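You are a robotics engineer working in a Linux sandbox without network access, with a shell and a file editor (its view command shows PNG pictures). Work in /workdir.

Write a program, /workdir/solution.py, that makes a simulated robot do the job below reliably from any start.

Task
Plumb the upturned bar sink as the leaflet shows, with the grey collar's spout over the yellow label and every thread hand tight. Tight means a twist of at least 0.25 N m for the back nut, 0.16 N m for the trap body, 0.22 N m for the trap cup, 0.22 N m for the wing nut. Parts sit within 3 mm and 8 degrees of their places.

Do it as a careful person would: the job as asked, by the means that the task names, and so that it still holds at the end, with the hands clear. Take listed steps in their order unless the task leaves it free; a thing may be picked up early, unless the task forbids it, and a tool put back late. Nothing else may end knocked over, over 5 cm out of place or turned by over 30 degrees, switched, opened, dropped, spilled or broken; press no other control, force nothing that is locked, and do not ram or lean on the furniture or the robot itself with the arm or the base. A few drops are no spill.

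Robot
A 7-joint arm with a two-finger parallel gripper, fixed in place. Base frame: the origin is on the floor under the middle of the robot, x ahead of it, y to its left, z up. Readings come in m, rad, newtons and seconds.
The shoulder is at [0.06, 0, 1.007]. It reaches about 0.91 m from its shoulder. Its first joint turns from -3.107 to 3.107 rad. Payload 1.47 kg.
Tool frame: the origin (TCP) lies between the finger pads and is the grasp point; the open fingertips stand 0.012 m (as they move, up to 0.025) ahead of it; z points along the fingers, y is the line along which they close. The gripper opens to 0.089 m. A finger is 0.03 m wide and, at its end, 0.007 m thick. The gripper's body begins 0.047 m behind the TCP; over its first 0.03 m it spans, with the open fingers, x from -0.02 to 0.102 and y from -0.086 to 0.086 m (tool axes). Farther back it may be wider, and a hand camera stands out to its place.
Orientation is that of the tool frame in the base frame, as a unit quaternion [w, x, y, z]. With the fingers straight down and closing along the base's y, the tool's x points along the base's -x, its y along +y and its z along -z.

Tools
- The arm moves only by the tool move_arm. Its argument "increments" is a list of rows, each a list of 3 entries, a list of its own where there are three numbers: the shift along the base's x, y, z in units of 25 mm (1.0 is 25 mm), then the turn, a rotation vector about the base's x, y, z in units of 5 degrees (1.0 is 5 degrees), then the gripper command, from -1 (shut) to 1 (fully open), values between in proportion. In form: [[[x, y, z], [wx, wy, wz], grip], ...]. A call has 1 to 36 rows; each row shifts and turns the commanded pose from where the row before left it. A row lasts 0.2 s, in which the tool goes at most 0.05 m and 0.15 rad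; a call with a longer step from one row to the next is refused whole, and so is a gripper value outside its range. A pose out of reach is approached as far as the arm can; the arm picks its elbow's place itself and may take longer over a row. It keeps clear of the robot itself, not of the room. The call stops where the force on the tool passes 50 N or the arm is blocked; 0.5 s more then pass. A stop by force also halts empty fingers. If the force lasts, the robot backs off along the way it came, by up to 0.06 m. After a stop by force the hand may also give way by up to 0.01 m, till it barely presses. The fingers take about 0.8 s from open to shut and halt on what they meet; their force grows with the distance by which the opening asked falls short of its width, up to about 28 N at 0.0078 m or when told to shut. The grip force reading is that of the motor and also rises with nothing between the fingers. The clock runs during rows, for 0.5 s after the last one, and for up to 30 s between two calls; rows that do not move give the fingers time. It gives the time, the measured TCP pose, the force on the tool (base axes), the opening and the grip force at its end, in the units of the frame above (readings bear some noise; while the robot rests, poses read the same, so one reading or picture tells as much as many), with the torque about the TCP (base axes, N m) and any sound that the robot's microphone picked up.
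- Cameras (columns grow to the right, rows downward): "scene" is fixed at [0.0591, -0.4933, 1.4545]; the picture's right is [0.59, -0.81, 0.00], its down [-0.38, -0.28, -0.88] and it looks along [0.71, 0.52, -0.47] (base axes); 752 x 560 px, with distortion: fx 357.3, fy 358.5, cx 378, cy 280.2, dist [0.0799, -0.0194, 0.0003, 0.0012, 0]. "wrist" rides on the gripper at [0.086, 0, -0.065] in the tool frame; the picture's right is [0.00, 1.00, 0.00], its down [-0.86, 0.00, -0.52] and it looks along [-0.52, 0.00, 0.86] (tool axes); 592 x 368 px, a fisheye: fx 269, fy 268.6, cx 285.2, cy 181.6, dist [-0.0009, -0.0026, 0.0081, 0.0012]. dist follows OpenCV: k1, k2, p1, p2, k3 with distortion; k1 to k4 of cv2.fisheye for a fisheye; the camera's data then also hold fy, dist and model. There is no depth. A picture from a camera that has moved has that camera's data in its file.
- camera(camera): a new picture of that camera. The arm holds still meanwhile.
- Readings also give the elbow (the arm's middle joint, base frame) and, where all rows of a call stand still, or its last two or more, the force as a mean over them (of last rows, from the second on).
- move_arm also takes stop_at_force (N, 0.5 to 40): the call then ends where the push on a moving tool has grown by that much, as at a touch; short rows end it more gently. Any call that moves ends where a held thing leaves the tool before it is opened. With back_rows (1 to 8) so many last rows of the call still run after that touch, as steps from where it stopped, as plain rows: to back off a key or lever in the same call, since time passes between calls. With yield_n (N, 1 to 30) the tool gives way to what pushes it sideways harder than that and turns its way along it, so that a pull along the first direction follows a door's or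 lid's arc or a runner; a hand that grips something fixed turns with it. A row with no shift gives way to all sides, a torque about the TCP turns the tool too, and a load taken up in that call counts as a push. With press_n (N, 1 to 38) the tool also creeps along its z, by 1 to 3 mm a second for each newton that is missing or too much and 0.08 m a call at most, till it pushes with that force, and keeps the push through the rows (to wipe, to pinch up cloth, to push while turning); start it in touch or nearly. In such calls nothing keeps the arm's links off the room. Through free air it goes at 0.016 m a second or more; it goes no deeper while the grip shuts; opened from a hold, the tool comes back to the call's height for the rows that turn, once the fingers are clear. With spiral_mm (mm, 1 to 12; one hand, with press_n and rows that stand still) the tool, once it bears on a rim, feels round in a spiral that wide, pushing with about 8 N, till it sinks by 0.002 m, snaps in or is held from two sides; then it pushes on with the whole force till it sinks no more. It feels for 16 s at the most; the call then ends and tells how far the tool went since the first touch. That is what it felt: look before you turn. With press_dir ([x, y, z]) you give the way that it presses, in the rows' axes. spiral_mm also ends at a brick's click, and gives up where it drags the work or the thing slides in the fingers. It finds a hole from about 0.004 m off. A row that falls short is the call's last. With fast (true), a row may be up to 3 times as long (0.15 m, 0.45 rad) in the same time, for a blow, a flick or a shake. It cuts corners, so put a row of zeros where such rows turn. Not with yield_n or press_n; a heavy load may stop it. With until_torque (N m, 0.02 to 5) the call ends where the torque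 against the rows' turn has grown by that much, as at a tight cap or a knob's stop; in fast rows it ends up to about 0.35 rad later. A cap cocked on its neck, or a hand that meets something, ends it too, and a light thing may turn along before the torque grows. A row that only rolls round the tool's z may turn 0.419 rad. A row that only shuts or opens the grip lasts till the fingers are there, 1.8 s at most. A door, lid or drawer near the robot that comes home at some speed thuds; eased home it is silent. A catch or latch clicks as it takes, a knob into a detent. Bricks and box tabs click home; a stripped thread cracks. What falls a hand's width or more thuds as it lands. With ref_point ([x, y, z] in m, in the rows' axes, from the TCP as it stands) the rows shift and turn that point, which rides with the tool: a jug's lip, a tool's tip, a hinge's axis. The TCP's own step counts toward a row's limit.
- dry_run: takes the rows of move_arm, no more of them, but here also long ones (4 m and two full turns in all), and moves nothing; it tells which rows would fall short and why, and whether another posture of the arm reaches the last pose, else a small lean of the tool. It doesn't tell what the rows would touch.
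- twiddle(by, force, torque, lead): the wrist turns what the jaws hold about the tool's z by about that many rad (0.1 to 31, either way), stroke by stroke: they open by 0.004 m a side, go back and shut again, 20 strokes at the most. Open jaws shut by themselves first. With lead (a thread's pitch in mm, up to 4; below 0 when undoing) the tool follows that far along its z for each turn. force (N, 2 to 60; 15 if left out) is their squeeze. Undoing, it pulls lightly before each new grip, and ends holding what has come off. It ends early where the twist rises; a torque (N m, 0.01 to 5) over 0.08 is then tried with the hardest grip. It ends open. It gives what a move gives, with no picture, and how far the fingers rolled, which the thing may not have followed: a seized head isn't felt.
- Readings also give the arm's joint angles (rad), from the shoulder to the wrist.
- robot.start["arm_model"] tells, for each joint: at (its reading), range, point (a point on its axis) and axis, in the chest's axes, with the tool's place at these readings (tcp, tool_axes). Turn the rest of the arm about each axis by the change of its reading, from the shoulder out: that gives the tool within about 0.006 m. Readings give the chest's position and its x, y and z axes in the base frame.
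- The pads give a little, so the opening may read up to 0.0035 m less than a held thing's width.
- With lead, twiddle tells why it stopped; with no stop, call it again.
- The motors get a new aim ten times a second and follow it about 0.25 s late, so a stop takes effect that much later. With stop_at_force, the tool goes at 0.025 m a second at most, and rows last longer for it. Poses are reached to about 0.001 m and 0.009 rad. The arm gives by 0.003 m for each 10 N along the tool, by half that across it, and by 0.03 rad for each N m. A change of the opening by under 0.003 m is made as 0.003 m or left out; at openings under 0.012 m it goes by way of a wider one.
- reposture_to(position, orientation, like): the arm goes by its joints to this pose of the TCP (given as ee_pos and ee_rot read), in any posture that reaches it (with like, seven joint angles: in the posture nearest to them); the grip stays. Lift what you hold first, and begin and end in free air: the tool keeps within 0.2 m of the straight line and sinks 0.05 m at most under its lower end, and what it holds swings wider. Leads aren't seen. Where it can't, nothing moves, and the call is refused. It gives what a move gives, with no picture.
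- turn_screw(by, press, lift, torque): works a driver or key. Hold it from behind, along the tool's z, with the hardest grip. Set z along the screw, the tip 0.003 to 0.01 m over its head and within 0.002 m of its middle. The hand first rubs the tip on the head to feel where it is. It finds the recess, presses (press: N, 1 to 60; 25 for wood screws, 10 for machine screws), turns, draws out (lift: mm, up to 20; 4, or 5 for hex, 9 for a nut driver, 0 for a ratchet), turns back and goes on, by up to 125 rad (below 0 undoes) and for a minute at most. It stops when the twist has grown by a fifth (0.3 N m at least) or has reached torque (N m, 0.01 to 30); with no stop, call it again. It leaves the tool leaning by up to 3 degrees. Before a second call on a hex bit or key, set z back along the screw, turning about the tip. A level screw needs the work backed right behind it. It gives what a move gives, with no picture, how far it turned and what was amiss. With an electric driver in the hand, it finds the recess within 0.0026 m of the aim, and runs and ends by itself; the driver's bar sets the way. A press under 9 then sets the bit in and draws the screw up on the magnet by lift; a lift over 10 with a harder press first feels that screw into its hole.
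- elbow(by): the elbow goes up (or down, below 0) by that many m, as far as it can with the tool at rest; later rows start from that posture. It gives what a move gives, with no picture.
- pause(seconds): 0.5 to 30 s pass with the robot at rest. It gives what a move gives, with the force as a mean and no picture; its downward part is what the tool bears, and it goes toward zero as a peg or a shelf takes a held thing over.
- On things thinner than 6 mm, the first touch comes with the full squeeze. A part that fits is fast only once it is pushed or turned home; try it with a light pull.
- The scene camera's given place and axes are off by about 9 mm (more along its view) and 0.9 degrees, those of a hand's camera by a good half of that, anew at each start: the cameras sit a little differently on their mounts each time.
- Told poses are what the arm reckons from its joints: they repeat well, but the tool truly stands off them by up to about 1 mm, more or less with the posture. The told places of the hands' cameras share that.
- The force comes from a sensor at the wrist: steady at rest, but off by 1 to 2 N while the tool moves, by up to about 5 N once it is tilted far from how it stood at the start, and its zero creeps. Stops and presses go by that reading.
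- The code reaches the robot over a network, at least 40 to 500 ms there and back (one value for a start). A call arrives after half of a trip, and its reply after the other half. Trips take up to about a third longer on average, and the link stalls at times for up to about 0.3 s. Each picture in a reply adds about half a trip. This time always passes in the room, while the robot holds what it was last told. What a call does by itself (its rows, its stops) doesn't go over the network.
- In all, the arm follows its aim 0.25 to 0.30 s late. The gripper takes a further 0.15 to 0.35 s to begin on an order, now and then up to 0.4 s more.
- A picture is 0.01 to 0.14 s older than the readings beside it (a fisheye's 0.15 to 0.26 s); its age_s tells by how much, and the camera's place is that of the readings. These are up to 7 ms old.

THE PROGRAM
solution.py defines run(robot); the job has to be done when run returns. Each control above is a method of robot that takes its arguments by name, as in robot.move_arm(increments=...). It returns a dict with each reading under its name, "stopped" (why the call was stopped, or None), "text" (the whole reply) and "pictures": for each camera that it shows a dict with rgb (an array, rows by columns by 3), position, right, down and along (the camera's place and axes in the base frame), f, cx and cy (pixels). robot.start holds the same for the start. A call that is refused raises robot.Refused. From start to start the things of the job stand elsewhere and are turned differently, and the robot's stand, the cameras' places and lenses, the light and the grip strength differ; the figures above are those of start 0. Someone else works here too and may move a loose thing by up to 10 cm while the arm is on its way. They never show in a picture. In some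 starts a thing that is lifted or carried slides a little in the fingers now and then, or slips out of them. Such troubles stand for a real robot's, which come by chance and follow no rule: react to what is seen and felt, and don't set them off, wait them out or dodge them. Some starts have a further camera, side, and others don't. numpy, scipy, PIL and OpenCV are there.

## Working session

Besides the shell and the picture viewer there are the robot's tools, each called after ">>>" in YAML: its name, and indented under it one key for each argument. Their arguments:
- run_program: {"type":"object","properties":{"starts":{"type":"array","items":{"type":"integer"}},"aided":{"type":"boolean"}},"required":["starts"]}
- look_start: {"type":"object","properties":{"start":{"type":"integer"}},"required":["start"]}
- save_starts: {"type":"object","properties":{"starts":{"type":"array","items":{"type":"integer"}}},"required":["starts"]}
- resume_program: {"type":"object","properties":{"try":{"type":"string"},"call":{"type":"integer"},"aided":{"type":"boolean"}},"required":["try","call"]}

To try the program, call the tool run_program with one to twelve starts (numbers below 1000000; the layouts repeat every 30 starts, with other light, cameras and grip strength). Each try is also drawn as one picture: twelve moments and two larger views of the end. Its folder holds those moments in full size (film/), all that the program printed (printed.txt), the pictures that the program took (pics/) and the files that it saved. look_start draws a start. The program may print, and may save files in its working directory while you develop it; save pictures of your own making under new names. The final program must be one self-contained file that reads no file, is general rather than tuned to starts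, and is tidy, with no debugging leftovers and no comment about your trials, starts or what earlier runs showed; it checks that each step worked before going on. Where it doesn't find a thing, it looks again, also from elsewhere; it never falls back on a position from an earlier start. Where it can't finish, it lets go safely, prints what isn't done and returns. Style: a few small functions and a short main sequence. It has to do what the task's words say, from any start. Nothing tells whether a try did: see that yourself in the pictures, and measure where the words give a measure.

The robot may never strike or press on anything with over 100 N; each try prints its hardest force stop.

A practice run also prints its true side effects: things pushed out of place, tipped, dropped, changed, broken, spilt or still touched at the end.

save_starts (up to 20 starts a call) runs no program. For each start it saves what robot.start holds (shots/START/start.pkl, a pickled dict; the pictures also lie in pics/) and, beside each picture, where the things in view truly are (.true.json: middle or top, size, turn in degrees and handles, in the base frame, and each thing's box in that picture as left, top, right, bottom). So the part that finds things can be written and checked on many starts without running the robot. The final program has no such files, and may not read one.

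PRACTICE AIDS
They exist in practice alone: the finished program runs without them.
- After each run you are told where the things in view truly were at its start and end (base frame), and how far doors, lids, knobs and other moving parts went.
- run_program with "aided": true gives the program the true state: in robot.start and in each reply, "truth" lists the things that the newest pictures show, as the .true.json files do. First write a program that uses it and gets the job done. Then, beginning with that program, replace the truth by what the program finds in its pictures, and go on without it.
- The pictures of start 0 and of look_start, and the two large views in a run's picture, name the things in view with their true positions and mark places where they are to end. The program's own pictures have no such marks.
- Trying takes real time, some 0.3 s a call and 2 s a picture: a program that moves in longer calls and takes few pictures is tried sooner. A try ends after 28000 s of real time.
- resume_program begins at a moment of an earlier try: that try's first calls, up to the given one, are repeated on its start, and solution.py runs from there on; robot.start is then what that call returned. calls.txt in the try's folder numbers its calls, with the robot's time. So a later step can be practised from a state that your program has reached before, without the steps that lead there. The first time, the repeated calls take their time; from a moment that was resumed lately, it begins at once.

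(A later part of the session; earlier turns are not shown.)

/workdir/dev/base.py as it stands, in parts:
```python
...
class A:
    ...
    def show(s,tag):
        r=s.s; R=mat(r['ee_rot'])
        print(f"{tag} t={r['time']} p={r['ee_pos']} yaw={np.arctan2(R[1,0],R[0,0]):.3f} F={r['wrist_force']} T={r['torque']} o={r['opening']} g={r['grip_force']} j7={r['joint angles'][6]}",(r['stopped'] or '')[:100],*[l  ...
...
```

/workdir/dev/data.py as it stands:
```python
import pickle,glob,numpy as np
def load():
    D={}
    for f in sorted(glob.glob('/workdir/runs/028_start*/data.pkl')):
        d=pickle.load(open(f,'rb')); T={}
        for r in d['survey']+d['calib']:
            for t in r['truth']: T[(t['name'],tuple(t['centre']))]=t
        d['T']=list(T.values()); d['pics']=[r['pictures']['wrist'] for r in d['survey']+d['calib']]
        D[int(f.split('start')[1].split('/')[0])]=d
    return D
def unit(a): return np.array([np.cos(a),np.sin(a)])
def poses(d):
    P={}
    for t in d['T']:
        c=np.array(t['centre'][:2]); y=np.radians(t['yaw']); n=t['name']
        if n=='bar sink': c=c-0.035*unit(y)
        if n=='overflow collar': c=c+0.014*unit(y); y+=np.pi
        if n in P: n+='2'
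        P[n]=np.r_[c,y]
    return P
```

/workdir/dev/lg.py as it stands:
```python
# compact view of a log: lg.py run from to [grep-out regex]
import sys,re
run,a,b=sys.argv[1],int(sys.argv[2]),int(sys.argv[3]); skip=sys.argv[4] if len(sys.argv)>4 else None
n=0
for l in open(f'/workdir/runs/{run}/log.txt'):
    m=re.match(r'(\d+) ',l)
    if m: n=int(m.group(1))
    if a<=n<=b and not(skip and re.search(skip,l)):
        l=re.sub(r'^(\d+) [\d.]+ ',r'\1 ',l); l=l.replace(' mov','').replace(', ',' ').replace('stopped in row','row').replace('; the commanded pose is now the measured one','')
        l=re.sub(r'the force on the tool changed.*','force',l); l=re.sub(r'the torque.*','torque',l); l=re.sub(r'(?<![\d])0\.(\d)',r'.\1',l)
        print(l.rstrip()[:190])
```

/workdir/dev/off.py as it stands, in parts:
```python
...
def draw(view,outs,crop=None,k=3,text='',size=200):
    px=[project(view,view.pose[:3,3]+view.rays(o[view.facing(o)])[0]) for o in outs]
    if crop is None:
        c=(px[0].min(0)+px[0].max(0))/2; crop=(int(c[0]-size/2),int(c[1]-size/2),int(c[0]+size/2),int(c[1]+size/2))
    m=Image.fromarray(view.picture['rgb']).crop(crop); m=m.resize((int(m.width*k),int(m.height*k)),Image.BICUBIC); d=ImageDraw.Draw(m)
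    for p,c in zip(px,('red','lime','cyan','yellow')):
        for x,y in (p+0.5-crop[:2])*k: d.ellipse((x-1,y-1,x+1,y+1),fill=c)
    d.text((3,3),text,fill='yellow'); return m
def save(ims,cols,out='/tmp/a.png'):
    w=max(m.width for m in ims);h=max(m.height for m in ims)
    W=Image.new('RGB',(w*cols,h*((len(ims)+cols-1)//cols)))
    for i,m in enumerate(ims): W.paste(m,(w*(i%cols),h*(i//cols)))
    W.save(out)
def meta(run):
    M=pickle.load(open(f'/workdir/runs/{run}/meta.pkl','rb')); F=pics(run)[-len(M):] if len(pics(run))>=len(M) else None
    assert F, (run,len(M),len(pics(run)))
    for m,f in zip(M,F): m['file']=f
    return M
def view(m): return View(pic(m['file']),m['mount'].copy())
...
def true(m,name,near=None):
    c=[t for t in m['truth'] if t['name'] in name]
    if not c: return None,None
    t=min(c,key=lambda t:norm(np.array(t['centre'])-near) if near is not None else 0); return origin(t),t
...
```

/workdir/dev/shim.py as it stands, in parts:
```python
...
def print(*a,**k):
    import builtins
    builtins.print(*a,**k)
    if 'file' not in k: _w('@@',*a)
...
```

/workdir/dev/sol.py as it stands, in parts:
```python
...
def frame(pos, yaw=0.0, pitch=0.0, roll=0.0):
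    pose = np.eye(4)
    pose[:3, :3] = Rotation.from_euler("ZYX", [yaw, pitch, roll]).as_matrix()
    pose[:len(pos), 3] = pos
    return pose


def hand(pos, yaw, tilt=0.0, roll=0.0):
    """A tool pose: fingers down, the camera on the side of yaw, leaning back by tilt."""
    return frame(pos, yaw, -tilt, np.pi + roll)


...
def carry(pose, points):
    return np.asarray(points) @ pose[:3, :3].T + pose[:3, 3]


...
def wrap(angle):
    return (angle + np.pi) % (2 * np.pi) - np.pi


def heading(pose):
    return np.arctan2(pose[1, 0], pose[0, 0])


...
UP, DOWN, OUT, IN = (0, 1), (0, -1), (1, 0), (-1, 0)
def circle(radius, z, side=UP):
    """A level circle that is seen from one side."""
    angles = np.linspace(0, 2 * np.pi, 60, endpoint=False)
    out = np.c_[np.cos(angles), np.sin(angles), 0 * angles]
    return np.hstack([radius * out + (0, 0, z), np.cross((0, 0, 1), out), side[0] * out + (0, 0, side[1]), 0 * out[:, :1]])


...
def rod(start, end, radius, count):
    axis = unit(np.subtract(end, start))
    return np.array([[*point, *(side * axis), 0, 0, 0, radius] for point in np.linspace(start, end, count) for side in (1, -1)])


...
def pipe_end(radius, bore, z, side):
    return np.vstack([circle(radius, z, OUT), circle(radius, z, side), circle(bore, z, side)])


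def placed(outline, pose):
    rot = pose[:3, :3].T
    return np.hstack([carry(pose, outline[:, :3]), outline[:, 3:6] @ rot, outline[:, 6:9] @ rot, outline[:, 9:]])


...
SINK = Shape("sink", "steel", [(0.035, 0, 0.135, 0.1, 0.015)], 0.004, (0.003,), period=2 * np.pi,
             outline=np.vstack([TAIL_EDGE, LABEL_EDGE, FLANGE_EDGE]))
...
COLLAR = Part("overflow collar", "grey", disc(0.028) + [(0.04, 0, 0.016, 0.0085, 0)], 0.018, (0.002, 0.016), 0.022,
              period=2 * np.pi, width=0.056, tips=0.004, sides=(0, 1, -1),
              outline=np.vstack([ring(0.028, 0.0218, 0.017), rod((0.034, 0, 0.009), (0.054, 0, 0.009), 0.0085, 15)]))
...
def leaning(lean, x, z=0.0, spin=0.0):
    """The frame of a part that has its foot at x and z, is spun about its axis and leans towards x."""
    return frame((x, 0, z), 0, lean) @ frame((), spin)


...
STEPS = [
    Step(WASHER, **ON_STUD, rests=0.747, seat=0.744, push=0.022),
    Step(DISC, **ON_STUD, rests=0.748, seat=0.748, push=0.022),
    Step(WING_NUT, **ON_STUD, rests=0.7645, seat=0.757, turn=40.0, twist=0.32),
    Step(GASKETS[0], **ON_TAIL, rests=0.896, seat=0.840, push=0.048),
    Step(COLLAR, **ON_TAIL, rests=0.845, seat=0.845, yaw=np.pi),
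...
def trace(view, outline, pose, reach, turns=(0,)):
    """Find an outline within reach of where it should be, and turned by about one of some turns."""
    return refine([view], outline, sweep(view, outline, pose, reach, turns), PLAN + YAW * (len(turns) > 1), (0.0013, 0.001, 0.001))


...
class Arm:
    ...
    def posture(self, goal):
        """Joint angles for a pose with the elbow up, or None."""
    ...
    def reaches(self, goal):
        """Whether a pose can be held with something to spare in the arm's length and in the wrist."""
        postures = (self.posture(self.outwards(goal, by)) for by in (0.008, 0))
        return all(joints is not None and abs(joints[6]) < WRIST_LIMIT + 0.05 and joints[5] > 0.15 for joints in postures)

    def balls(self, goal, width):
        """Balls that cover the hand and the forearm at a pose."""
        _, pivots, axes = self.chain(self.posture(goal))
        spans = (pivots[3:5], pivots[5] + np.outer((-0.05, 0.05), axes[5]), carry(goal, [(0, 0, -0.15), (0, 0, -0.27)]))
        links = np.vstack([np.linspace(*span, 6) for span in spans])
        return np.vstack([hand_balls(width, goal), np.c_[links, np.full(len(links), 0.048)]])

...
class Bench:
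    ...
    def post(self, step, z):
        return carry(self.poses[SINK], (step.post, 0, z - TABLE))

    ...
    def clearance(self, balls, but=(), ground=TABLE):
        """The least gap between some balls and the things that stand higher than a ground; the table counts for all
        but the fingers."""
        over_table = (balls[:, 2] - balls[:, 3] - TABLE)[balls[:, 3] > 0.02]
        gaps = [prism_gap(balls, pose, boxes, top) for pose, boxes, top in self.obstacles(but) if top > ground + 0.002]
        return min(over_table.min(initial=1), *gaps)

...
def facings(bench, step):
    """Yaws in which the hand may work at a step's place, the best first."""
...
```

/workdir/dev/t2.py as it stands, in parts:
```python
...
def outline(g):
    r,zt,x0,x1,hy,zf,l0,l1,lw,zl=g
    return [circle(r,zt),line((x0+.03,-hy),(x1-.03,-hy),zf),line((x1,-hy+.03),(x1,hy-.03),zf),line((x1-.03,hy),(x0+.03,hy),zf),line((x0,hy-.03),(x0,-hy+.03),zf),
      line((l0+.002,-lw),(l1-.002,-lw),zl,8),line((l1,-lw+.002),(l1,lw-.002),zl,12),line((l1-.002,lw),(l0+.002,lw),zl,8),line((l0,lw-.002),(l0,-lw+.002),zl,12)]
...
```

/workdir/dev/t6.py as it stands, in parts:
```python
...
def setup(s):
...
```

```bash
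cd /workdir; python3 dev/lg.py 039_start188 41 75 'survey' | head -50; echo; grep -n -B14 -A3 '@@ red seal: the hand' runs/039_start189/log.txt | cut -c1-220
```

```text
41 pick_up>pick_up>hover>travel rep [.471 .2981 .9702] y1.87 t0 j-1.23 F[-.1 -.1 .1] T.0 o.0887 g.0
42 pick_up>pick_up>hover>travel [.4707 .2967 .829] y1.87 t0 j-1.20 F[.4 .0 .3] T.0 o.0568 g.1
43 pick_up>pick_up>hover camera
## locate blue washer score=.86 share=.69 form=0 all=[[.86 .69]] at [.4717 .2959 .756 ] yaw .0 ERR [ .7 -.1  0. ] 73.0 tilt 0
44 pick_up>pick_up [.472 .2963 .7963] y1.87 t0 j-1.19 F[.3 .1 .0] T-.02 o.0568 g.1
45 pick_up>pick_up>settle [.4717 .2957 .796] y1.87 t0 j-1.19 F[.4 .0 .0] T-.01 o.0568 g.2
46 pick_up>pick_up>feel [.4718 .2956 .7775] y1.87 t0 j-1.18 F[.1 -.1 .1] T-.02 o.0568 g.0
47 pick_up>pick_up>grip [.4718 .2955 .7777] y1.87 t0 j-1.18 F[.0 -.2 .5] T-.02 o.0422 g20.2
48 pick_up camera
## took blue washer  at [.4717 .2959 .756 ] yaw 107.2 ERR [ .7 -.1  0. ] -179.8 tilt 0
49 line_up>sight_post>travel [.4713 .295 .9704] y1.87 t0 j-1.23 F[.2 -.1 -.4] T-.01 o.0422 g20.0
50 line_up>sight_post>travel rep [.3473 .0396 .9709] y-2.73 t0 j2.84 F[.0 .0 .1] T-.01 o.0415 g19.6
51 line_up>sight_post>travel [.3473 .0397 .9709] y-2.73 t0 j2.84 F[.0 .1 .0] T-.01 o.0415 g19.7
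52 line_up>sight_post camera
## track sink share=.58 at [.488  .0703 .74  ] yaw -167.5 ERR [-.1 -.6  0. ] -.5 tilt 0
53 line_up>sight_post>travel rep [.3473 .0397 .9709] y-2.73 t0 j2.84 F[.0 .1 .2] T-.01 o.0415 g19.5
54 line_up>sight_post>travel [.3463 .0397 .84] y-2.73 t0 j2.83 F[.2 -.2 .2] T-.01 o.0415 g19.2
55 line_up>sight_post camera
## track sink share=.44 at [.4889 .0704 .74  ] yaw -167.5 ERR [ .8 -.5  0. ] -.5 tilt 0
## hold blue washer  at [.346  .0394 .8183] yaw -156.1 ERR [-0.  -.6 -1.7] 174.9 tilt 0
## plan blue washer share=.37 shift=[-2.44 .34 .0] at [.3481 .0407 .8183] yaw -156.1 ERR [ 2.1  .7 -1.7] 174.9 tilt 0
56 line_up [.3457 .0376 .8207] y-2.73 t0 j2.83 F[.3 -.2 .1] T-.01 o.0415 g19.3
57 line_up [.3452 .0381 .802] y-2.73 t0 j2.83 F[.2 .1 .1] T-.01 o.0415 g19.7
58 lower>feel [.3465 .0385 .7924] y-2.73 t0 j2.84 F[.5 .3 .6] T-.01 o.0415 g19.4 STOP row 8: force
59 lower press_n [.3464 .0385 .7924] y-2.73 t0 j2.83 F[2.1 1.8 2.1] T-.01 o.0415 g19.5
60 lower press_n spiral_mm [.3461 .0387 .7683] y-2.72 t0 j2.83 F[.6 .1 1.1] T-.02 o.0415 g18.9 STOP row 3: it sank and bears again or is held from two sides; the commanded pose is now the me
61 let_go>grip [.3461 .0387 .7683] y-2.72 t0 j2.83 F[.3 -.2 .2] T-.01 o.0568 g.0
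@@ blue washer: the hand finds no room at its place

618-510 895.2 pick_up>pick_up>hover>travel rep [0.4674, 0.3847, 1.0382] y0.72 t0 j0.04 F[-0.2, 1.2, -0.1] T0.0 o0.0588 g0.1 
619-511 897.0 pick_up>pick_up>hover>travel mov [0.4883, 0.4046, 1.0378] y0.72 t0 j0.04 F[-0.5, 1.2, -0.1] T-0.01 o0.0207 g0.0 
620-512 905.9 pick_up>pick_up>hover>travel mov [0.4886, 0.4043, 0.8308] y0.72 t0 j0.05 F[0.1, 1.2, 0.0] T-0.01 o0.0207 g0.1 
621-513 pick_up>pick_up>hover camera
622-## locate red seal score=0.42 share=0.66 form=0 all=[[0.42, 0.66]] at [0.5034 0.3874 0.756 ] yaw 0.0 ERR [0.4 0.4 0. ] 90.0 tilt 0
623-514 907.8 pick_up>pick_up mov [0.4893, 0.406, 0.799] y0.72 t0 j0.05 F[-0.1, 1.0, -0.1] T-0.01 o0.0207 g0.1 
624-515 909.4 pick_up>pick_up mov [0.4864, 0.4047, 0.7953] y0.72 t0 j0.05 F[-0.1, 1.1, -0.1] T-0.01 o0.0207 g0.0 
625-516 910.4 pick_up>pick_up>settle mov [0.4879, 0.405, 0.7964] y0.72 t0 j0.05 F[-0.2, 0.9, -0.1] T-0.01 o0.0207 g0.0 
626-517 912.7 pick_up>pick_up>feel mov [0.4877, 0.4047, 0.7813] y0.72 t0 j0.05 F[-0.3, 0.7, 0.5] T-0.01 o0.0207 g0.1 STOP stopped in row 7: the force on the tool changed by as much as was asked; the commanded pose now li
627-518 913.5 pick_up>pick_up mov [0.4879, 0.4048, 0.7819] y0.72 t0 j0.05 F[-0.1, 0.9, -0.1] T-0.01 o0.0207 g0.2 
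628-519 915.2 pick_up>pick_up>grip mov [0.4879, 0.4048, 0.782] y0.72 t0 j0.05 F[-0.3, 1.0, 0.2] T-0.02 o0.0099 g28.3 
629-520 pick_up camera
630-## took red seal  at [0.5036 0.3872 0.756 ] yaw 41.1 ERR [ 0.6  0.2 -0. ] 133.1 tilt 0
631-521 916.7 line_up>sight_post>travel mov [0.4873, 0.4041, 0.9035] y0.72 t0 j0.05 F[-0.3, 0.6, -0.6] T0.0 o0.0 g22.6 STOP stopped in row 4: the held thing left the tool; the commanded pose is now the measured one
632:@@ red seal: the hand did not get through (stopped in row 4: the held thing left the tool; the commanded pose is now the measured one)
633-522 918.4 survey>travel mov [0.4872, 0.4038, 1.0407] y0.72 t0 j0.05 F[-0.4, 1.1, 0.2] T-0.02 o0.0 g22.3 
634-523 919.3 survey>travel mov [0.4658, 0.3845, 1.0397] y0.72 t0 j0.05 F[-0.1, 1.0, 0.0] T-0.02 o0.0 g22.6 
635-524 921.4 survey>travel rep [0.4853, -0.1459, 1.0403] y-0.33 t0 j0.00 F[-0.3, 0.8, 0.0] T-0.01 o0.0 g22.6 
```

```bash
cd /workdir; python3 dev/lg.py 039_start189 522 680 'survey>|survey cam|## survey [^r]' | cut -c1-170 | head -60; cd dev; cat > show.py <<'E'
# show.py RUN size n1 n2 ... : wrist pictures by call number (centre crop if size<368)
from off import *
M={m['n']:m for m in meta(sys.argv[1])}; ims=[]; k=float(sys.argv[2])
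for n in sys.argv[3:]:
    m=M[int(n)]; im=Image.open(m['file']).convert('RGB')
    if k>1: w=592/k/2;h=368/k/2; im=im.crop((296-w,190-h,296+w,190+h)).resize((592,368),Image.BICUBIC)
    ImageDraw.Draw(im).text((3,3),n+' '+m['who'],fill='yellow'); ims.append(im)
save(ims,min(len(ims),3 if len(ims)!=4 else 2))
E
```

```text
## survey red seal score=.4 at [.429 .417 .756] yaw .0 ERR [-2.  4.  6.] 36.0 tilt 159
545 pick_up>pick_up>hover>travel rep [.412 .4314 1.0381] y.85 t0 j.04 F[.1 .9 -.1] T-.01 o.0 g22.8
546 pick_up>pick_up>hover>travel [.4115 .4331 .831] y.85 t0 j.06 F[-.2 1.2 .0] T-.02 o.0207 g.2
547 pick_up>pick_up>hover camera
## locate red seal score=.24 share=.31 form=0 all=[[.24 .31]] at [.433  .4163 .756 ] yaw .0 ERR [2.  3.3 6. ] 36.0 tilt 159
548 pick_up>pick_up [.4151 .4312 .7972] y.85 t0 j.04 F[.1 .9 .1] T-.01 o.0207 g.0
549 pick_up>pick_up>settle [.4159 .4326 .7973] y.85 t0 j.04 F[.2 .9 .0] T-.02 o.0207 g.0
550 pick_up>pick_up>settle [.4159 .4325 .7972] y.85 t0 j.04 F[.0 .9 .1] T-.02 o.0207 g.0
551 pick_up>pick_up>settle [.4154 .4314 .7975] y.85 t0 j.04 F[.0 1.1 .1] T-.02 o.0207 g.0
552 pick_up>pick_up>settle [.4143 .4319 .7974] y.85 t0 j.04 F[.1 .8 .0] T-.02 o.0207 g.1
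553 pick_up>pick_up>feel [.415 .4321 .7811] y.85 t0 j.04 F[-.4 .5 2.3] T-.02 o.0207 g.1 STOP row 7: force
554 pick_up>pick_up [.4147 .4319 .7819] y.85 t0 j.04 F[.2 1.1 .1] T-.01 o.0207 g.1
555 pick_up>pick_up>grip [.4147 .4319 .782] y.85 t0 j.04 F[.2 1.0 .0] T-.01 o.0 g22.7
@@ red seal: the fingers did not close on it
## survey red seal score=.34 at [.429 .417 .756] yaw .0 ERR [1. 3. 7.] 36.0 tilt 161
578 pick_up>pick_up>hover>travel rep [.4105 .4337 1.0385] y.85 t0 j.05 F[.3 1.4 .3] T-.01 o.0 g22.8
579 pick_up>pick_up>hover>travel [.4114 .4324 .8301] y.84 t0 j.05 F[.5 1.1 .4] T-.01 o.0207 g.0
580 pick_up>pick_up>hover camera
## locate red seal score=.29 share=.3 form=0 all=[[.29 .3]] at [.4299 .4175 .756 ] yaw .0 ERR [1.9 3.5 7. ] 36.0 tilt 161
581 pick_up>pick_up [.4119 .4327 .7972] y.84 t0 j.05 F[.4 .9 .1] T-.01 o.0207 g.0
582 pick_up>pick_up>settle [.4125 .4337 .7976] y.84 t0 j.05 F[.4 1.0 .1] T-.01 o.0207 g.1
583 pick_up>pick_up>settle [.4125 .4336 .7975] y.84 t0 j.05 F[.4 1.2 .1] T-.01 o.0207 g.1
584 pick_up>pick_up>settle [.4119 .4326 .7973] y.84 t0 j.05 F[.4 1.3 .1] T-.01 o.0207 g.0
585 pick_up>pick_up>settle [.412 .4326 .7973] y.84 t0 j.05 F[.3 1.4 .3] T-.01 o.0207 g.0
586 pick_up>pick_up>feel [.4122 .4331 .781] y.84 t0 j.05 F[-.1 1.1 1.8] T-.02 o.0207 g.0 STOP row 7: force
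587 pick_up>pick_up [.4123 .4331 .7818] y.84 t0 j.05 F[.2 1.4 .3] T-.01 o.0207 g.1
588 pick_up>pick_up>grip [.4123 .4331 .7819] y.84 t0 j.05 F[.3 1.1 .4] T-.01 o.0 g22.9
@@ red seal: the fingers did not close on it
## survey red seal score=.45 at [.429 .417 .756] yaw .0 ERR [1. 3. 7.] 36.0 tilt 161
611 pick_up>pick_up>hover>travel rep [.4121 .4324 1.038] y.85 t0 j.05 F[.6 .7 .2] T-.02 o.0 g23.1
612 pick_up>pick_up>hover>travel [.4114 .4329 .8302] y.85 t0 j.05 F[.6 1.0 .5] T-.01 o.0207 g.1
613 pick_up>pick_up>hover camera
## locate red seal score=.29 share=.33 form=0 all=[[.29 .33]] at [.429  .4181 .756 ] yaw .0 ERR [1.  4.1 7. ] 36.0 tilt 161
614 pick_up>pick_up [.411 .4338 .7974] y.85 t0 j.05 F[.5 1.1 .5] T-.02 o.0207 g.0
615 pick_up>pick_up>feel [.4111 .434 .781] y.84 t0 j.06 F[.5 .9 1.1] T-.01 o.0207 g.0 STOP row 7: force
616 pick_up>pick_up [.4112 .4341 .7818] y.84 t0 j.06 F[.6 1.1 .6] T-.02 o.0207 g.0
617 pick_up>pick_up>grip [.4112 .4341 .7818] y.84 t0 j.06 F[.6 1.1 .5] T-.02 o.0 g22.5
@@ red seal: the fingers did not close on it
## survey red seal score=.4 at [.426 .417 .756] yaw .0 ERR [-2.  3.  7.] 36.0 tilt 161
640 pick_up>pick_up>hover>travel rep [.4089 .4322 1.0377] y.85 t0 j.04 F[.8 1.1 .4] T-.01 o.0 g22.9
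641 pick_up>pick_up>hover>travel [.408 .4324 .8304] y.85 t0 j.05 F[.7 1.0 .7] T-.01 o.0207 g.1
642 pick_up>pick_up>hover camera
## locate red seal score=.28 share=.3 form=0 all=[[.28 .3]] at [.4299 .4175 .756 ] yaw .0 ERR [1.9 3.5 7. ] 36.0 tilt 161
643 pick_up>pick_up [.412 .4334 .7974] y.85 t0 j.05 F[.6 1.0 .2] T-.02 o.0207 g.1
644 pick_up>pick_up>settle [.4123 .4335 .7979] y.85 t0 j.05 F[.7 1.1 .5] T-.01 o.0207 g.2
645 pick_up>pick_up>settle [.4127 .4323 .7969] y.85 t0 j.05 F[.9 .9 .5] T-.01 o.0207 g.1
646 pick_up>pick_up>settle [.4121 .4338 .7969] y.85 t0 j.05 F[.8 1.1 .7] T-.01 o.0207 g.1
647 pick_up>pick_up>settle [.4117 .4327 .7977] y.85 t0 j.05 F[.7 1.1 .5] T-.02 o.0207 g.1
648 pick_up>pick_up>feel [.412 .4328 .7809] y.85 t0 j.04 F[.4 .8 1.0] T-.01 o.0207 g.2 STOP row 7: force
649 pick_up>pick_up [.4123 .4327 .782] y.85 t0 j.04 F[.8 1.1 .5] T.0 o.0207 g.0
650 pick_up>pick_up>grip [.4123 .4327 .782] y.85 t0 j.04 F[.6 1.2 .5] T-.01 o.0 g23.2
@@ red seal: the fingers did not close on it
## survey red seal score=.35 at [.429 .414 .756] yaw .0 ERR [1. 0. 7.] 36.0 tilt 161
673 pick_up>pick_up>hover>travel rep [.4105 .4298 1.038] y.84 t0 j.05 F[.6 .7 .3] T-.02 o.0 g22.3
674 pick_up>pick_up>hover>travel [.4113 .4299 .8301] y.84 t0 j.06 F[.5 1.0 .3] T-.02 o.0207 g.1
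675 pick_up>pick_up>hover camera
## locate red seal score=.28 share=.27 form=0 all=[[.28 .27]] at [.4293 .4169 .756 ] yaw .0 ERR [1.3 2.9 7. ] 36.0 tilt 161
@@ red seal: it is not where it was seen
676 withdraw [.4114 .4291 1.0726] y.84 t0 j.06 F[.7 .9 -.1] T-.01 o.0207 g.0
@@ Not done: red seal dip tube trap cup
```

```bash
cd /workdir/dev; python3 show.py 039_start189 1.8 513 520 547 675
```

```text
(no output)
```

View /tmp/a.png

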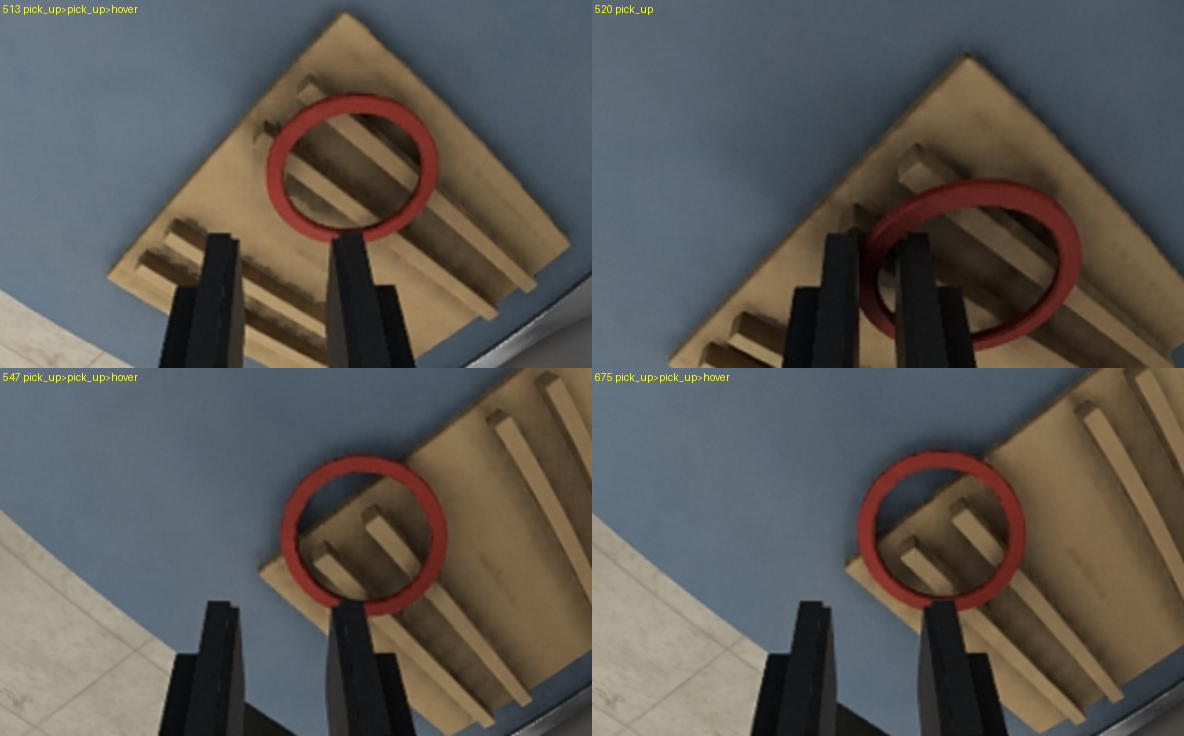

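```bash
cd /workdir; grep -n -B4 '@@ red seal: the hand' runs/039_start187/log.txt | cut -c1-200; n=$(grep -B3 'spout does not' runs/039_start190/log.txt | head -1 | cut -d' ' -f1); python3 dev/lg.py 039_start190 $((n-40)) $((n+3)) 'settle' | cut -c1-175
```

```text
646-536 1055.9 pick_up>pick_up>grip mov [0.4539, 0.4488, 0.7827] y0.81 t0 j0.05 F[-0.2, 0.4, 0.1] T-0.02 o0.01 g22.7 
647-537 pick_up camera
648-## took red seal  at [0.471  0.4327 0.756 ] yaw 46.4 ERR [-1.  -0.3 -0. ] 137.4 tilt 0
649-538 1058.0 line_up>sight_post>travel mov [0.4535, 0.4488, 0.9297] y0.81 t0 j0.05 F[0.0, 0.5, -0.8] T-0.02 o0.0 g17.9 STOP stopped in row 4: the held thing left the tool; the commanded pose is now 
650:@@ red seal: the hand did not get through (stopped in row 4: the held thing left the tool; the commanded pose is now the measured one)
293 line_up>sight_post>travel rep [.4834 .1873 .9778] y.03 t0 j.38 F[.4 -.1 .6] T.0 o.0557 g26.8
294 line_up>sight_post>travel [.4837 .1879 .9681] y.03 t0 j.39 F[.5 -.4 .3] T.0 o.0557 g27.0
295 line_up>sight_post camera
## track sink share=.83 at [.5329 .1894 .74  ] yaw 177.3 ERR [-1.1 -.4  0. ] -.7 tilt 0
## hold overflow collar  at [.4834 .1878 .9417] yaw -2.6 ERR [-.6  .3  .7] -.6 tilt 0
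## plan overflow collar share=.49 shift=[.81 -.13 -.0] at [.4842 .1879 .9417] yaw -2.6 ERR [.2 .5 .7] -.6 tilt 0
296 line_up [.5328 .1889 .9474] y.03 t0 j.34 F[.7 -.6 .4] T.0 o.0557 g27.3
297 line_up [.5323 .189 .9295] y.03 t0 j.34 F[.5 -.5 .2] T.01 o.0557 g26.8
298 lower>feel [.5324 .1893 .8724] y.03 t0 j.34 F[.5 -.4 .3] T.01 o.0557 g28.2
299 let_go>grip [.5325 .1892 .8727] y.03 t0 j.34 F[.5 -.5 .6] T.0 o.0708 g.1
300 look_again>sight_post>travel [.5321 .1892 .976] y.03 t0 j.35 F[.3 -.4 .3] T.01 o.0708 g.0
301 look_again>sight_post>travel rep [.485 .2005 .9763] y-.21 t0 j.66 F[.4 -.4 .3] T.01 o.0708 g.1
302 look_again>sight_post>travel [.4845 .2004 .9665] y-.21 t0 j.66 F[.5 -.2 .4] T.01 o.0708 g.0
303 look_again>sight_post camera
## track sink share=1.0 at [.5332 .1896 .74  ] yaw 177.2 ERR [-.8 -.2  0. ] -.8 tilt 0
304 aim_spout>travel [.4843 .2004 .976] y-.21 t0 j.66 F[.4 -.5 .3] T.0 o.0708 g.1
305 aim_spout>travel rep [.5336 .1899 .976] y-.05 t0 j.42 F[.5 -.6 .5] T.02 o.0708 g.1
306 aim_spout>travel [.5332 .19 .9513] y-.05 t0 j.43 F[.5 -.5 .6] T.01 o.0708 g.0
307 aim_spout camera
## spout overflow collar share=.33 off=-18.97 at [.533  .1897 .845 ] yaw -21.8 ERR [ 0.   .2 -0. ] -19.8 tilt 0
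308 aim_spout>feel [.5336 .1893 .8696] y-.37 t0 j.74 F[.4 -.4 .4] T.01 o.0708 g.0
309 aim_spout>grip [.5338 .1893 .8703] y-.38 t0 j.74 F[.4 -.5 .9] T.01 o.0549 g25.6
310 aim_spout>roll [.5337 .1894 .8702] y-.05 t0 j.42 F[.5 -.5 .6] T-.01 o.0549 g25.8
311 aim_spout>grip [.5337 .1894 .8702] y-.05 t0 j.42 F[.5 -.4 .6] T.0 o.0708 g.1
312 aim_spout>travel [.5334 .1894 .9754] y-.05 t0 j.43 F[.6 .0 .4] T.01 o.0708 g.0
313 aim_spout>travel rep [.5335 .1894 .9763] y-.05 t0 j.43 F[.5 -.2 .4] T.0 o.0708 g.1
314 aim_spout>travel [.5337 .1893 .9507] y-.05 t0 j.43 F[.4 -.1 .5] T.0 o.0708 g.1
315 aim_spout camera
## spout overflow collar share=.4 off=18.31 at [.5329 .1901 .845 ] yaw 15.5 ERR [ .3 -.1 -0. ] -.5 tilt 0
316 aim_spout>feel [.5337 .1893 .8697] y.27 t0 j.11 F[.6 -.3 .4] T.0 o.0708 g.1
317 aim_spout>grip [.5341 .1901 .8704] y.27 t0 j.11 F[.8 -.1 .9] T.01 o.056 g28.0
318 aim_spout>roll [.5338 .1896 .8705] y-.05 t0 j.42 F[.9 -.3 .5] T.01 o.056 g27.5
319 aim_spout>grip [.5338 .1896 .8705] y-.05 t0 j.42 F[.6 -.2 .4] T.01 o.0708 g.1
320 aim_spout>travel [.5333 .1899 .9751] y-.05 t0 j.43 F[.4 .0 .0] T.01 o.0708 g.0
321 aim_spout>travel rep [.5336 .19 .9763] y-.05 t0 j.43 F[.5 -.3 .3] T.01 o.0708 g.2
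322 aim_spout>travel [.5334 .19 .9511] y-.05 t0 j.43 F[.5 -.3 .4] T.0 o.0708 g.2
323 aim_spout camera
## spout overflow collar share=.36 off=19.58 at [.5321 .1905 .845 ] yaw 16.8 ERR [ .1  1.  -0. ] 18.8 tilt 0
324 aim_spout>feel [.5339 .1898 .8701] y.29 t0 j.09 F[.4 -.1 .3] T.01 o.0708 g.1
325 aim_spout>grip [.5337 .1898 .87] y.29 t0 j.09 F[.4 -.4 .6] T.01 o.0549 g25.5
326 aim_spout>roll [.5338 .1898 .87] y-.05 t0 j.42 F[.5 .1 .5] T.01 o.0549 g25.5
327 aim_spout>grip [.5338 .1897 .87] y-.05 t0 j.42 F[.5 -.1 .4] T.0 o.0708 g.0
328 aim_spout>travel [.5333 .1896 .9747] y-.05 t0 j.43 F[.3 .0 .3] T.01 o.0708 g.0
329 aim_spout>travel rep [.5337 .1897 .9759] y-.05 t0 j.42 F[.3 -.1 .3] T.0 o.0711 g.1
330 aim_spout>travel [.5336 .1895 .9508] y-.05 t0 j.42 F[.4 -.1 .3] T.01 o.0708 g.0
331 aim_spout camera
## spout overflow collar share=.4 off=-19.56 at [.5322 .1905 .845 ] yaw -22.4 ERR [-.7  .5 -0. ] -1.4 tilt 0
332 aim_spout>feel [.5338 .1891 .8702] y-.39 t0 j.76 F[.5 -.1 .5] T.01 o.0708 g.1
333 aim_spout>grip [.5338 .1891 .8706] y-.39 t0 j.76 F[.3 -.4 .9] T.01 o.056 g27.8
334 aim_spout>roll [.5338 .1892 .8706] y-.05 t0 j.43 F[.6 -.4 .8] T.0 o.056 g27.9
335 aim_spout>grip [.5337 .1893 .8706] y-.05 t0 j.43 F[.4 -.2 .2] T.01 o.0708 g.0
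@@ overflow collar: its spout does not come over the label
336 survey>travel [.5326 .1896 1.0392] y-.05 t0 j.43 F[.6 -.2 -.2] T.01 o.0708 g.0
```

```bash
cd /workdir/dev; cat > t14.py <<'E'
from off import *
def spouts():
    for d in sorted(glob.glob('/workdir/runs/03[24679]*')+glob.glob('/workdir/runs/04*')):
        r=d.split('/')[-1]
        try: M=meta(r)
        except Exception as e: continue
        for m in M:
            if 'spout' in m['who'] and 'note' not in m['who']:
                p,t=true(m,'overflow collar')
                if t: yield r,m,p
if __name__=='__main__':
    ims=[]
    for r,m,p in spouts():
        v=view(m); ims.append(draw(v,[placed(COLLAR.outline[-30:],p)],k=1.3,size=170,text=f"{r[-3:]} {m['n']}"))
    save(ims,7)
E
python3 t14.py
```

```text
(no output)
```

View /tmp/a.png

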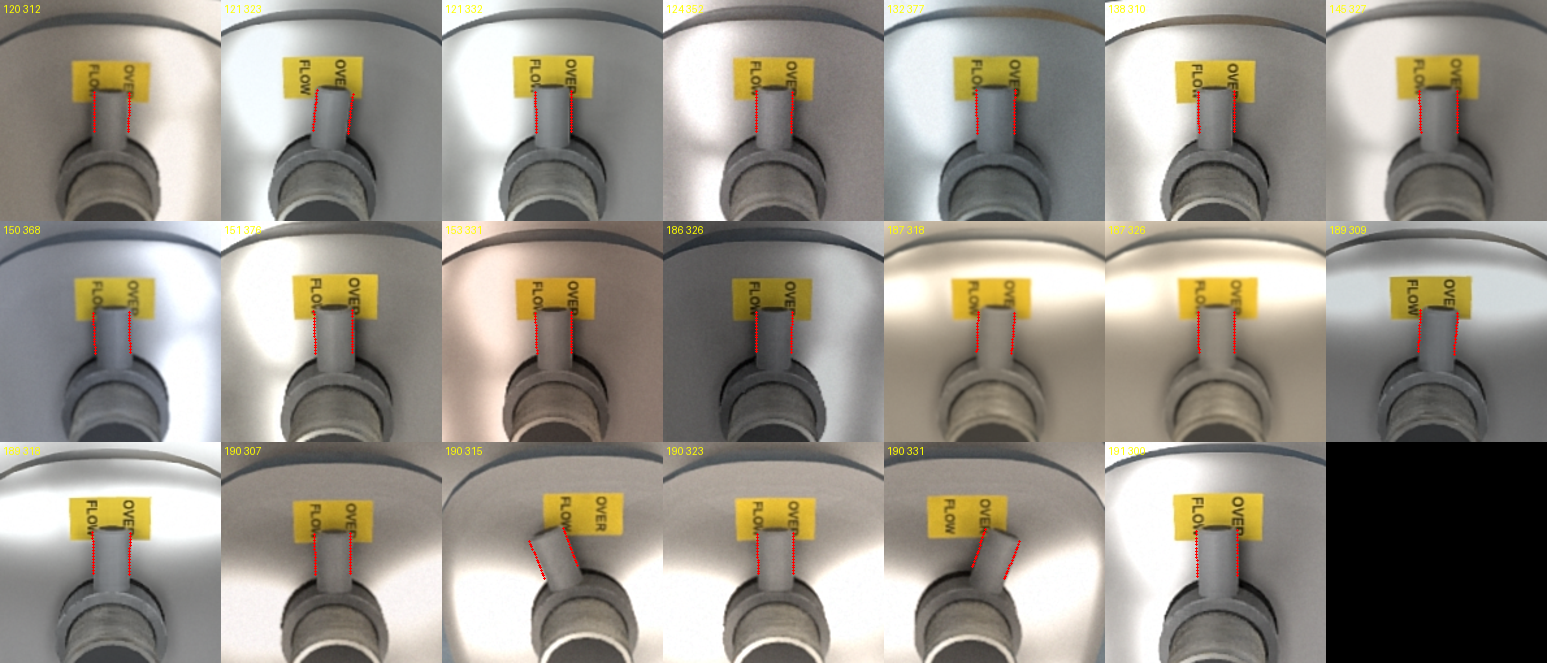

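```bash
cd /workdir/dev; cat > q.py <<'E'
from t14 import *
for x in (0.055,0.056):
  S=placed(np.vstack([rod((0,0,0.034),(0,0,0.054),0.0085,15),pipe_end(0.0085,0.0062,x,UP)]),leaning(np.pi/2,0,0.009))
  S1=placed(np.vstack([rod((0,0,0.034),(0,0,0.054),0.0085,15),circle(0.0085,x,OUT)]),leaning(np.pi/2,0,0.009))
  for name,O in (('ring+pipe',np.vstack([COLLAR.outline[:-30],S])),('pipe',S),('ring+end',np.vstack([COLLAR.outline[:-30],S1])),('end',S1)):
    o=[]
    for r,m,p in spouts():
        v=view(m); sink=next(q for k,q in m['poses'].items() if k[0]=='sink'); p0=frame(carry(sink,(0,0,0.105)),heading(sink)+np.pi)
        q,sh=trace(v,O,p0,0.002,np.arange(-0.5,0.5,0.03)); o.append(f'{np.degrees(wrap(heading(q)-heading(p))):.0f}/{sh*100:.0f}')
    print(x,name,*o)
E
python3 q.py
```

```text
Traceback (most recent call last):
  File "/workdir/dev/q.py", line 8, in <module>
    v=view(m); sink=next(q for k,q in m['poses'].items() if k[0]=='sink'); p0=frame(carry(sink,(0,0,0.105)),heading(sink)+np.pi)
                    ~~~~^^^^^^^^^^^^^^^^^^^^^^^^^^^^^^^^^^^^^^^^^^^^^^^^^
StopIteration
```

```bash
cd /workdir/dev; sed -i "s/if k\[0\]=='sink')/if k[0]=='sink' or k=='sink')/" q.py; python3 q.py
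```

```text
0.055 ring+pipe 0/48 -0/50 -0/51 -1/41 -1/46 -1/47 -1/39 -0/44 0/39 -0/46 -0/47 -0/41 -1/43 -0/48 0/51 -3/43 0/50 -1/49 -1/53 -1/48
0.055 pipe 1/70 -0/76 1/73 1/73 3/53 1/66 -0/55 -1/67 2/63 0/63 -2/67 0/64 3/55 -2/67 -0/76 -0/58 1/72 0/63 -3/80 2/67
0.055 ring+end 0/38 -0/43 -0/38 4/33 -1/36 -1/44 -1/34 -1/33 -0/46 -1/43 0/42 3/34 0/32 -0/32 0/42 -1/36 0/38 -0/41 -1/39 -1/39
0.055 end 1/91 0/75 1/89 -0/81 -0/79 -1/75 0/77 -0/84 1/84 1/82 -1/81 -0/65 0/63 -1/61 1/79 -5/61 1/72 -0/54 -3/81 1/84
0.056 ring+pipe 1/55 -0/54 -0/59 -1/54 -1/51 -0/52 -1/46 -0/55 0/54 -0/51 -0/58 -0/47 -1/48 -0/49 0/60 -3/41 -1/52 -1/51 -1/55 -1/54
0.056 pipe 1/72 -0/75 1/74 1/69 3/54 1/63 0/54 -1/68 2/64 0/62 -1/71 -0/65 3/55 -1/69 -0/76 -0/59 1/70 1/59 -3/80 2/66
0.056 ring+end 1/46 -0/46 -1/50 -1/46 -1/44 -1/51 -1/45 -0/46 -0/51 -1/49 0/50 -0/41 0/37 0/47 0/52 -1/37 -0/44 -1/44 -1/43 -1/46
0.056 end 1/88 0/79 1/93 -0/84 -0/81 -0/75 -0/77 -1/88 1/84 1/84 -1/79 0/65 1/61 -1/63 0/81 -5/58 0/69 -0/60 -2/77 1/89
```

```bash
cd /workdir; grep '## survey overflow\|## locate overflow' runs/039_start190/log.txt | cut -c1-150; n=$(grep -B3 'did not close' runs/039_start191/log.txt | head -1 | cut -d' ' -f1); python3 dev/lg.py 039_start191 $((n-8)) $((n+40)) 'settle|survey>|survey cam|## survey [^t]' | cut -c1-230; cd dev; cat > q.py <<'E'
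from t6 import *
b=setup(8); st=STEPS[0]; b.poses[SINK]=frame((.4885,.0704,.74),np.radians(-167.5))
for yaw in facings(b,st):
    t=hand(b.post(st,0.779+0.065),yaw); j=b.arm.posture(t); print(np.round(j,2),b.arm.reaches(t),b.clearance(b.arm.balls(t,0.057),()))
E
python3 q.py
```

```text
## survey overflow collar score=0.5 at [0.57  0.408 0.74 ] yaw 22.9 ERR [-0.4  2.1  0. ] -3.1 tilt 0
## locate overflow collar score=0.5 share=0.79 form=0 all=[[0.5, 0.79]] at [0.57   0.4058 0.74  ] yaw 25.3 ERR [-0.4 -0.   0. ] -0.7 tilt 0
## survey overflow collar score=0.24 at [ 0.381 -0.102  0.74 ] yaw -113.6 ERR [-151.  -291.5 -105. ] -111.6 tilt 0
## locate overflow collar score=0.22 share=0.1 form=0 all=[[0.22, 0.1]] at [ 0.3905 -0.0962  0.74  ] yaw -120.6 ERR [-141.5 -285.7 -105. ] -118.6 tilt
## survey overflow collar score=0.23 at [ 0.378 -0.162  0.74 ] yaw 97.4 ERR [-154.  -351.5 -105. ] 99.4 tilt 0
## locate overflow collar score=0.05 share=0.07 form=0 all=[[0.05, 0.07]] at [ 0.3737 -0.1328  0.74  ] yaw 140.5 ERR [-158.3 -322.3 -105. ] 142.5 tilt
## survey overflow collar score=0.23 at [ 0.609 -0.039  0.74 ] yaw 85.9 ERR [  77.  -228.5 -105. ] 87.9 tilt 0
## locate overflow collar score=0.41 share=0.43 form=0 all=[[0.41, 0.43]] at [ 0.6122 -0.0421  0.74  ] yaw 101.3 ERR [  80.2 -231.6 -105. ] 103.3 tilt
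## survey overflow collar score=0.24 at [ 0.627 -0.039  0.74 ] yaw 114.6 ERR [  95.  -228.5 -105. ] 116.6 tilt 0
## locate overflow collar score=0.21 share=0.1 form=0 all=[[0.21, 0.1]] at [ 0.6254 -0.0246  0.74  ] yaw 110.7 ERR [  93.4 -214.1 -105. ] 112.7 tilt 0
## survey overflow collar score=0.22 at [0.648 0.003 0.74 ] yaw -170.9 ERR [ 116.  -186.5 -105. ] -168.9 tilt 0
## locate overflow collar score=0.19 share=0.13 form=0 all=[[0.19, 0.13]] at [ 0.6264 -0.0064  0.74  ] yaw -161.8 ERR [  94.4 -195.9 -105. ] -159.8 ti
454 set_aside>travel [.5359 -.1616 1.0289] y2.67 t90 j-2.30 F[-.1 .5 -1.1] T-.04 o.06 g.0
455 set_aside>travel rep [.5405 -.15 1.0284] y1.27 t0 j-1.57 F[.2 .2 .2] T.0 o.06 g.1
456 set_aside>travel [.5403 -.1501 1.0281] y1.27 t0 j-1.57 F[.1 .1 .0] T.0 o.06 g.1
457 pick_up>pick_up>hover>travel rep [.5399 -.15 .9761] y-.30 t0 j-.01 F[.1 -.3 .1] T.0 o.06 g.1
458 pick_up>pick_up>hover>travel [.5397 -.15 .8827] y-.30 t0 j-.01 F[.1 .1 -.1] T-.01 o.06 g.0
459 pick_up>pick_up>hover camera
## locate trap body score=.47 share=.7 form=1 all=[[.47 .25] [.47 .7] [.46 .2] [.44 .24] [.35 .25]] at [ .5395 -.1509  .74  ] yaw 84.3 ERR [-.6 -1.3  0. ] -.7 tilt 0
460 pick_up>pick_up [.5401 -.1513 .8504] y-.30 t0 j-.02 F[.6 .1 .1] T-.01 o.06 g.1
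463 pick_up>pick_up>feel [.539 -.1512 .8242] y-.30 t0 j-.02 F[.0 .2 .1] T.01 o.06 g.0
464 pick_up>pick_up>grip [.539 -.1512 .8243] y-.31 t0 j-.01 F[.0 .3 .3] T.01 o.034 g.0
@@ trap body: the fingers did not close on it
## survey trap cup score=.7 at [ .393 -.204  .74 ] yaw .0 ERR [2.  0.  .5] 100.0 tilt 0
## survey trap body score=.45 at [ .612 -.114  .768] yaw -79.3 ERR [-1.   7.8 28. ] -172.3 tilt 0
487 pick_up>pick_up>hover>travel rep [.5983 -.1539 .9759] y-1.38 t0 j1.09 F[.2 .1 .1] T-.01 o.034 g.0
488 pick_up>pick_up>hover>travel [.62 -.1599 .9759] y-1.38 t0 j1.09 F[.2 .1 .0] T-.01 o.06 g.1
489 pick_up>pick_up>hover>travel [.6208 -.1596 .8654] y-1.38 t0 j1.10 F[.1 .0 .2] T-.01 o.06 g.2
490 pick_up>pick_up>hover camera
## locate trap body score=.42 share=.71 form=1 all=[[.47 .31] [.42 .71] [.47 .29] [.46 .23] [.27 .29]] at [ .6128 -.1232  .74  ] yaw 91.7 ERR [-.2 -1.4  0. ] -1.3 tilt 0
491 pick_up>pick_up>hover>travel [.6207 -.16 .9764] y-1.38 t0 j1.10 F[.1 .2 -.2] T-.03 o.06 g.1
492 pick_up>pick_up>hover>travel [.5975 -.1535 .9752] y-1.38 t0 j1.10 F[.3 -.2 -.2] T-.01 o.06 g.0
493 pick_up>pick_up>hover>travel rep [.6068 -.1224 .9757] y-.22 t0 j.00 F[.1 .0 -.1] T-.01 o.06 g.1
494 pick_up>pick_up>hover>travel [.6131 -.1233 .9761] y-.22 t0 j.00 F[.1 .1 .0] T-.01 o.06 g.0
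495 pick_up>pick_up>hover>travel [.6129 -.1236 .8828] y-.22 t0 j.00 F[.3 .1 .2] T-.01 o.06 g.1
496 pick_up>pick_up>hover camera
## locate trap body score=.45 share=.63 form=1 all=[[.47 .24] [.45 .63] [.46 .3] [.44 .25] [.33 .22]] at [ .6133 -.1226  .74  ] yaw 92.9 ERR [ .2 -.7  0. ] -.1 tilt 0
497 pick_up>pick_up [.6131 -.1227 .8496] y-.20 t0 j-.02 F[.2 .0 .0] T.0 o.06 g.1
499 pick_up>pick_up>feel [.6131 -.1228 .8245] y-.20 t0 j-.02 F[.1 -.1 .0] T-.01 o.06 g.0
500 pick_up>pick_up>grip [.613 -.1228 .8246] y-.20 t0 j-.02 F[.0 .0 .1] T.0 o.0435 g24.6
501 pick_up camera
## took trap body  at [ .6132 -.123   .74  ] yaw 92.9 ERR [ .2 -.2  0. ] -.1 tilt 0
502 line_up>sight_post>travel [.613 -.1225 1.0356] y-.20 t0 j-.02 F[.2 .1 -.3] T-.01 o.0435 g24.8Traceback (most recent call last):
  File "/workdir/dev/q.py", line 4, in <module>
    t=hand(b.post(st,0.779+0.065),yaw); j=b.arm.posture(t); print(np.round(j,2),b.arm.reaches(t),b.clearance(b.arm.balls(t,0.057),()))
                                                                  ~~~~~~~~^^^^^
    return _wrapfunc(a, 'round', decimals=decimals, out=out)
    return _wrapit(obj, method, *args, **kwds)
    result = getattr(arr, method)(*args, **kwds)
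TypeError: unsupported operand type(s) for *: 'NoneType' and 'float'
```

```bash
cd /workdir/dev; sed -i 's/print(np.round(j,2),b.arm.reaches(t),b.clearance(b.arm.balls(t,0.057),()))/print(j is not None and (np.round(j,2),b.arm.reaches(t),b.clearance(b.arm.balls(t,0.057),())))/' q.py; python3 q.py; cat ../runs/03[2479]*/log.txt | grep '## locate' | python3 -c "
import sys,re,collections,numpy as np
D=collections.defaultdict(list)
for l in sys.stdin:
    m=re.match(r'## locate (.*?) score=([\d.]+) share=([\d.]+).*ERR \[(.*?)\]',l)
    if m and np.linalg.norm(np.array(m.group(4).split(),float)[:2])<3: D[m.group(1)].append((float(m.group(2)),float(m.group(3))))
for k,v in D.items(): print(k,len(v),np.round(np.percentile(v,[0,10,50],axis=0).T,2).tolist())
"
```

```text
False
False
(array([ 0.13, -0.42,  0.  ,  2.84, -0.  ,  0.72,  2.96]), False, np.float64(0.0266118089194227))
(array([ 0.13, -0.42,  0.  ,  2.84, -0.  ,  0.72, -3.02]), False, np.float64(0.023366401723600175))
(array([ 0.13, -0.42,  0.  ,  2.84, -0.  ,  0.72,  2.86]), True, np.float64(0.023366401723600175))
(array([ 0.13, -0.42,  0.  ,  2.84, -0.  ,  0.72, -2.92]), True, np.float64(0.02029721533414448))
(array([ 0.13, -0.42,  0.  ,  2.84, -0.  ,  0.72,  2.76]), True, np.float64(0.02029721533414448))
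(array([ 0.13, -0.42,  0.  ,  2.84, -0.  ,  0.72, -2.77]), True, np.float64(0.016090383286152365))
(array([ 0.13, -0.42,  0.  ,  2.84, -0.  ,  0.72,  2.61]), True, np.float64(0.01609038328615242))
blue washer 26 [[0.82, 0.83, 0.84], [0.68, 0.69, 0.72]]
clamp disc 27 [[0.45, 0.69, 0.72], [0.52, 0.55, 0.67]]
wing nut 30 [[0.25, 0.27, 0.32], [0.48, 0.54, 0.66]]
lower black gasket 31 [[0.02, 0.05, 0.55], [0.45, 0.55, 0.65]]
overflow collar 30 [[0.34, 0.38, 0.48], [0.62, 0.68, 0.76]]
upper black gasket 29 [[0.06, 0.06, 0.56], [0.39, 0.55, 0.66]]
back nut 24 [[0.44, 0.45, 0.49], [0.46, 0.52, 0.83]]
trap body 24 [[0.42, 0.44, 0.54], [0.46, 0.48, 0.62]]
red seal 15 [[0.42, 0.44, 0.51], [0.62, 0.64, 0.67]]
dip tube 4 [[0.28, 0.29, 0.32], [0.7, 0.72, 0.77]]
trap cup 5 [[0.51, 0.51, 0.53], [0.63, 0.65, 0.71]]
```

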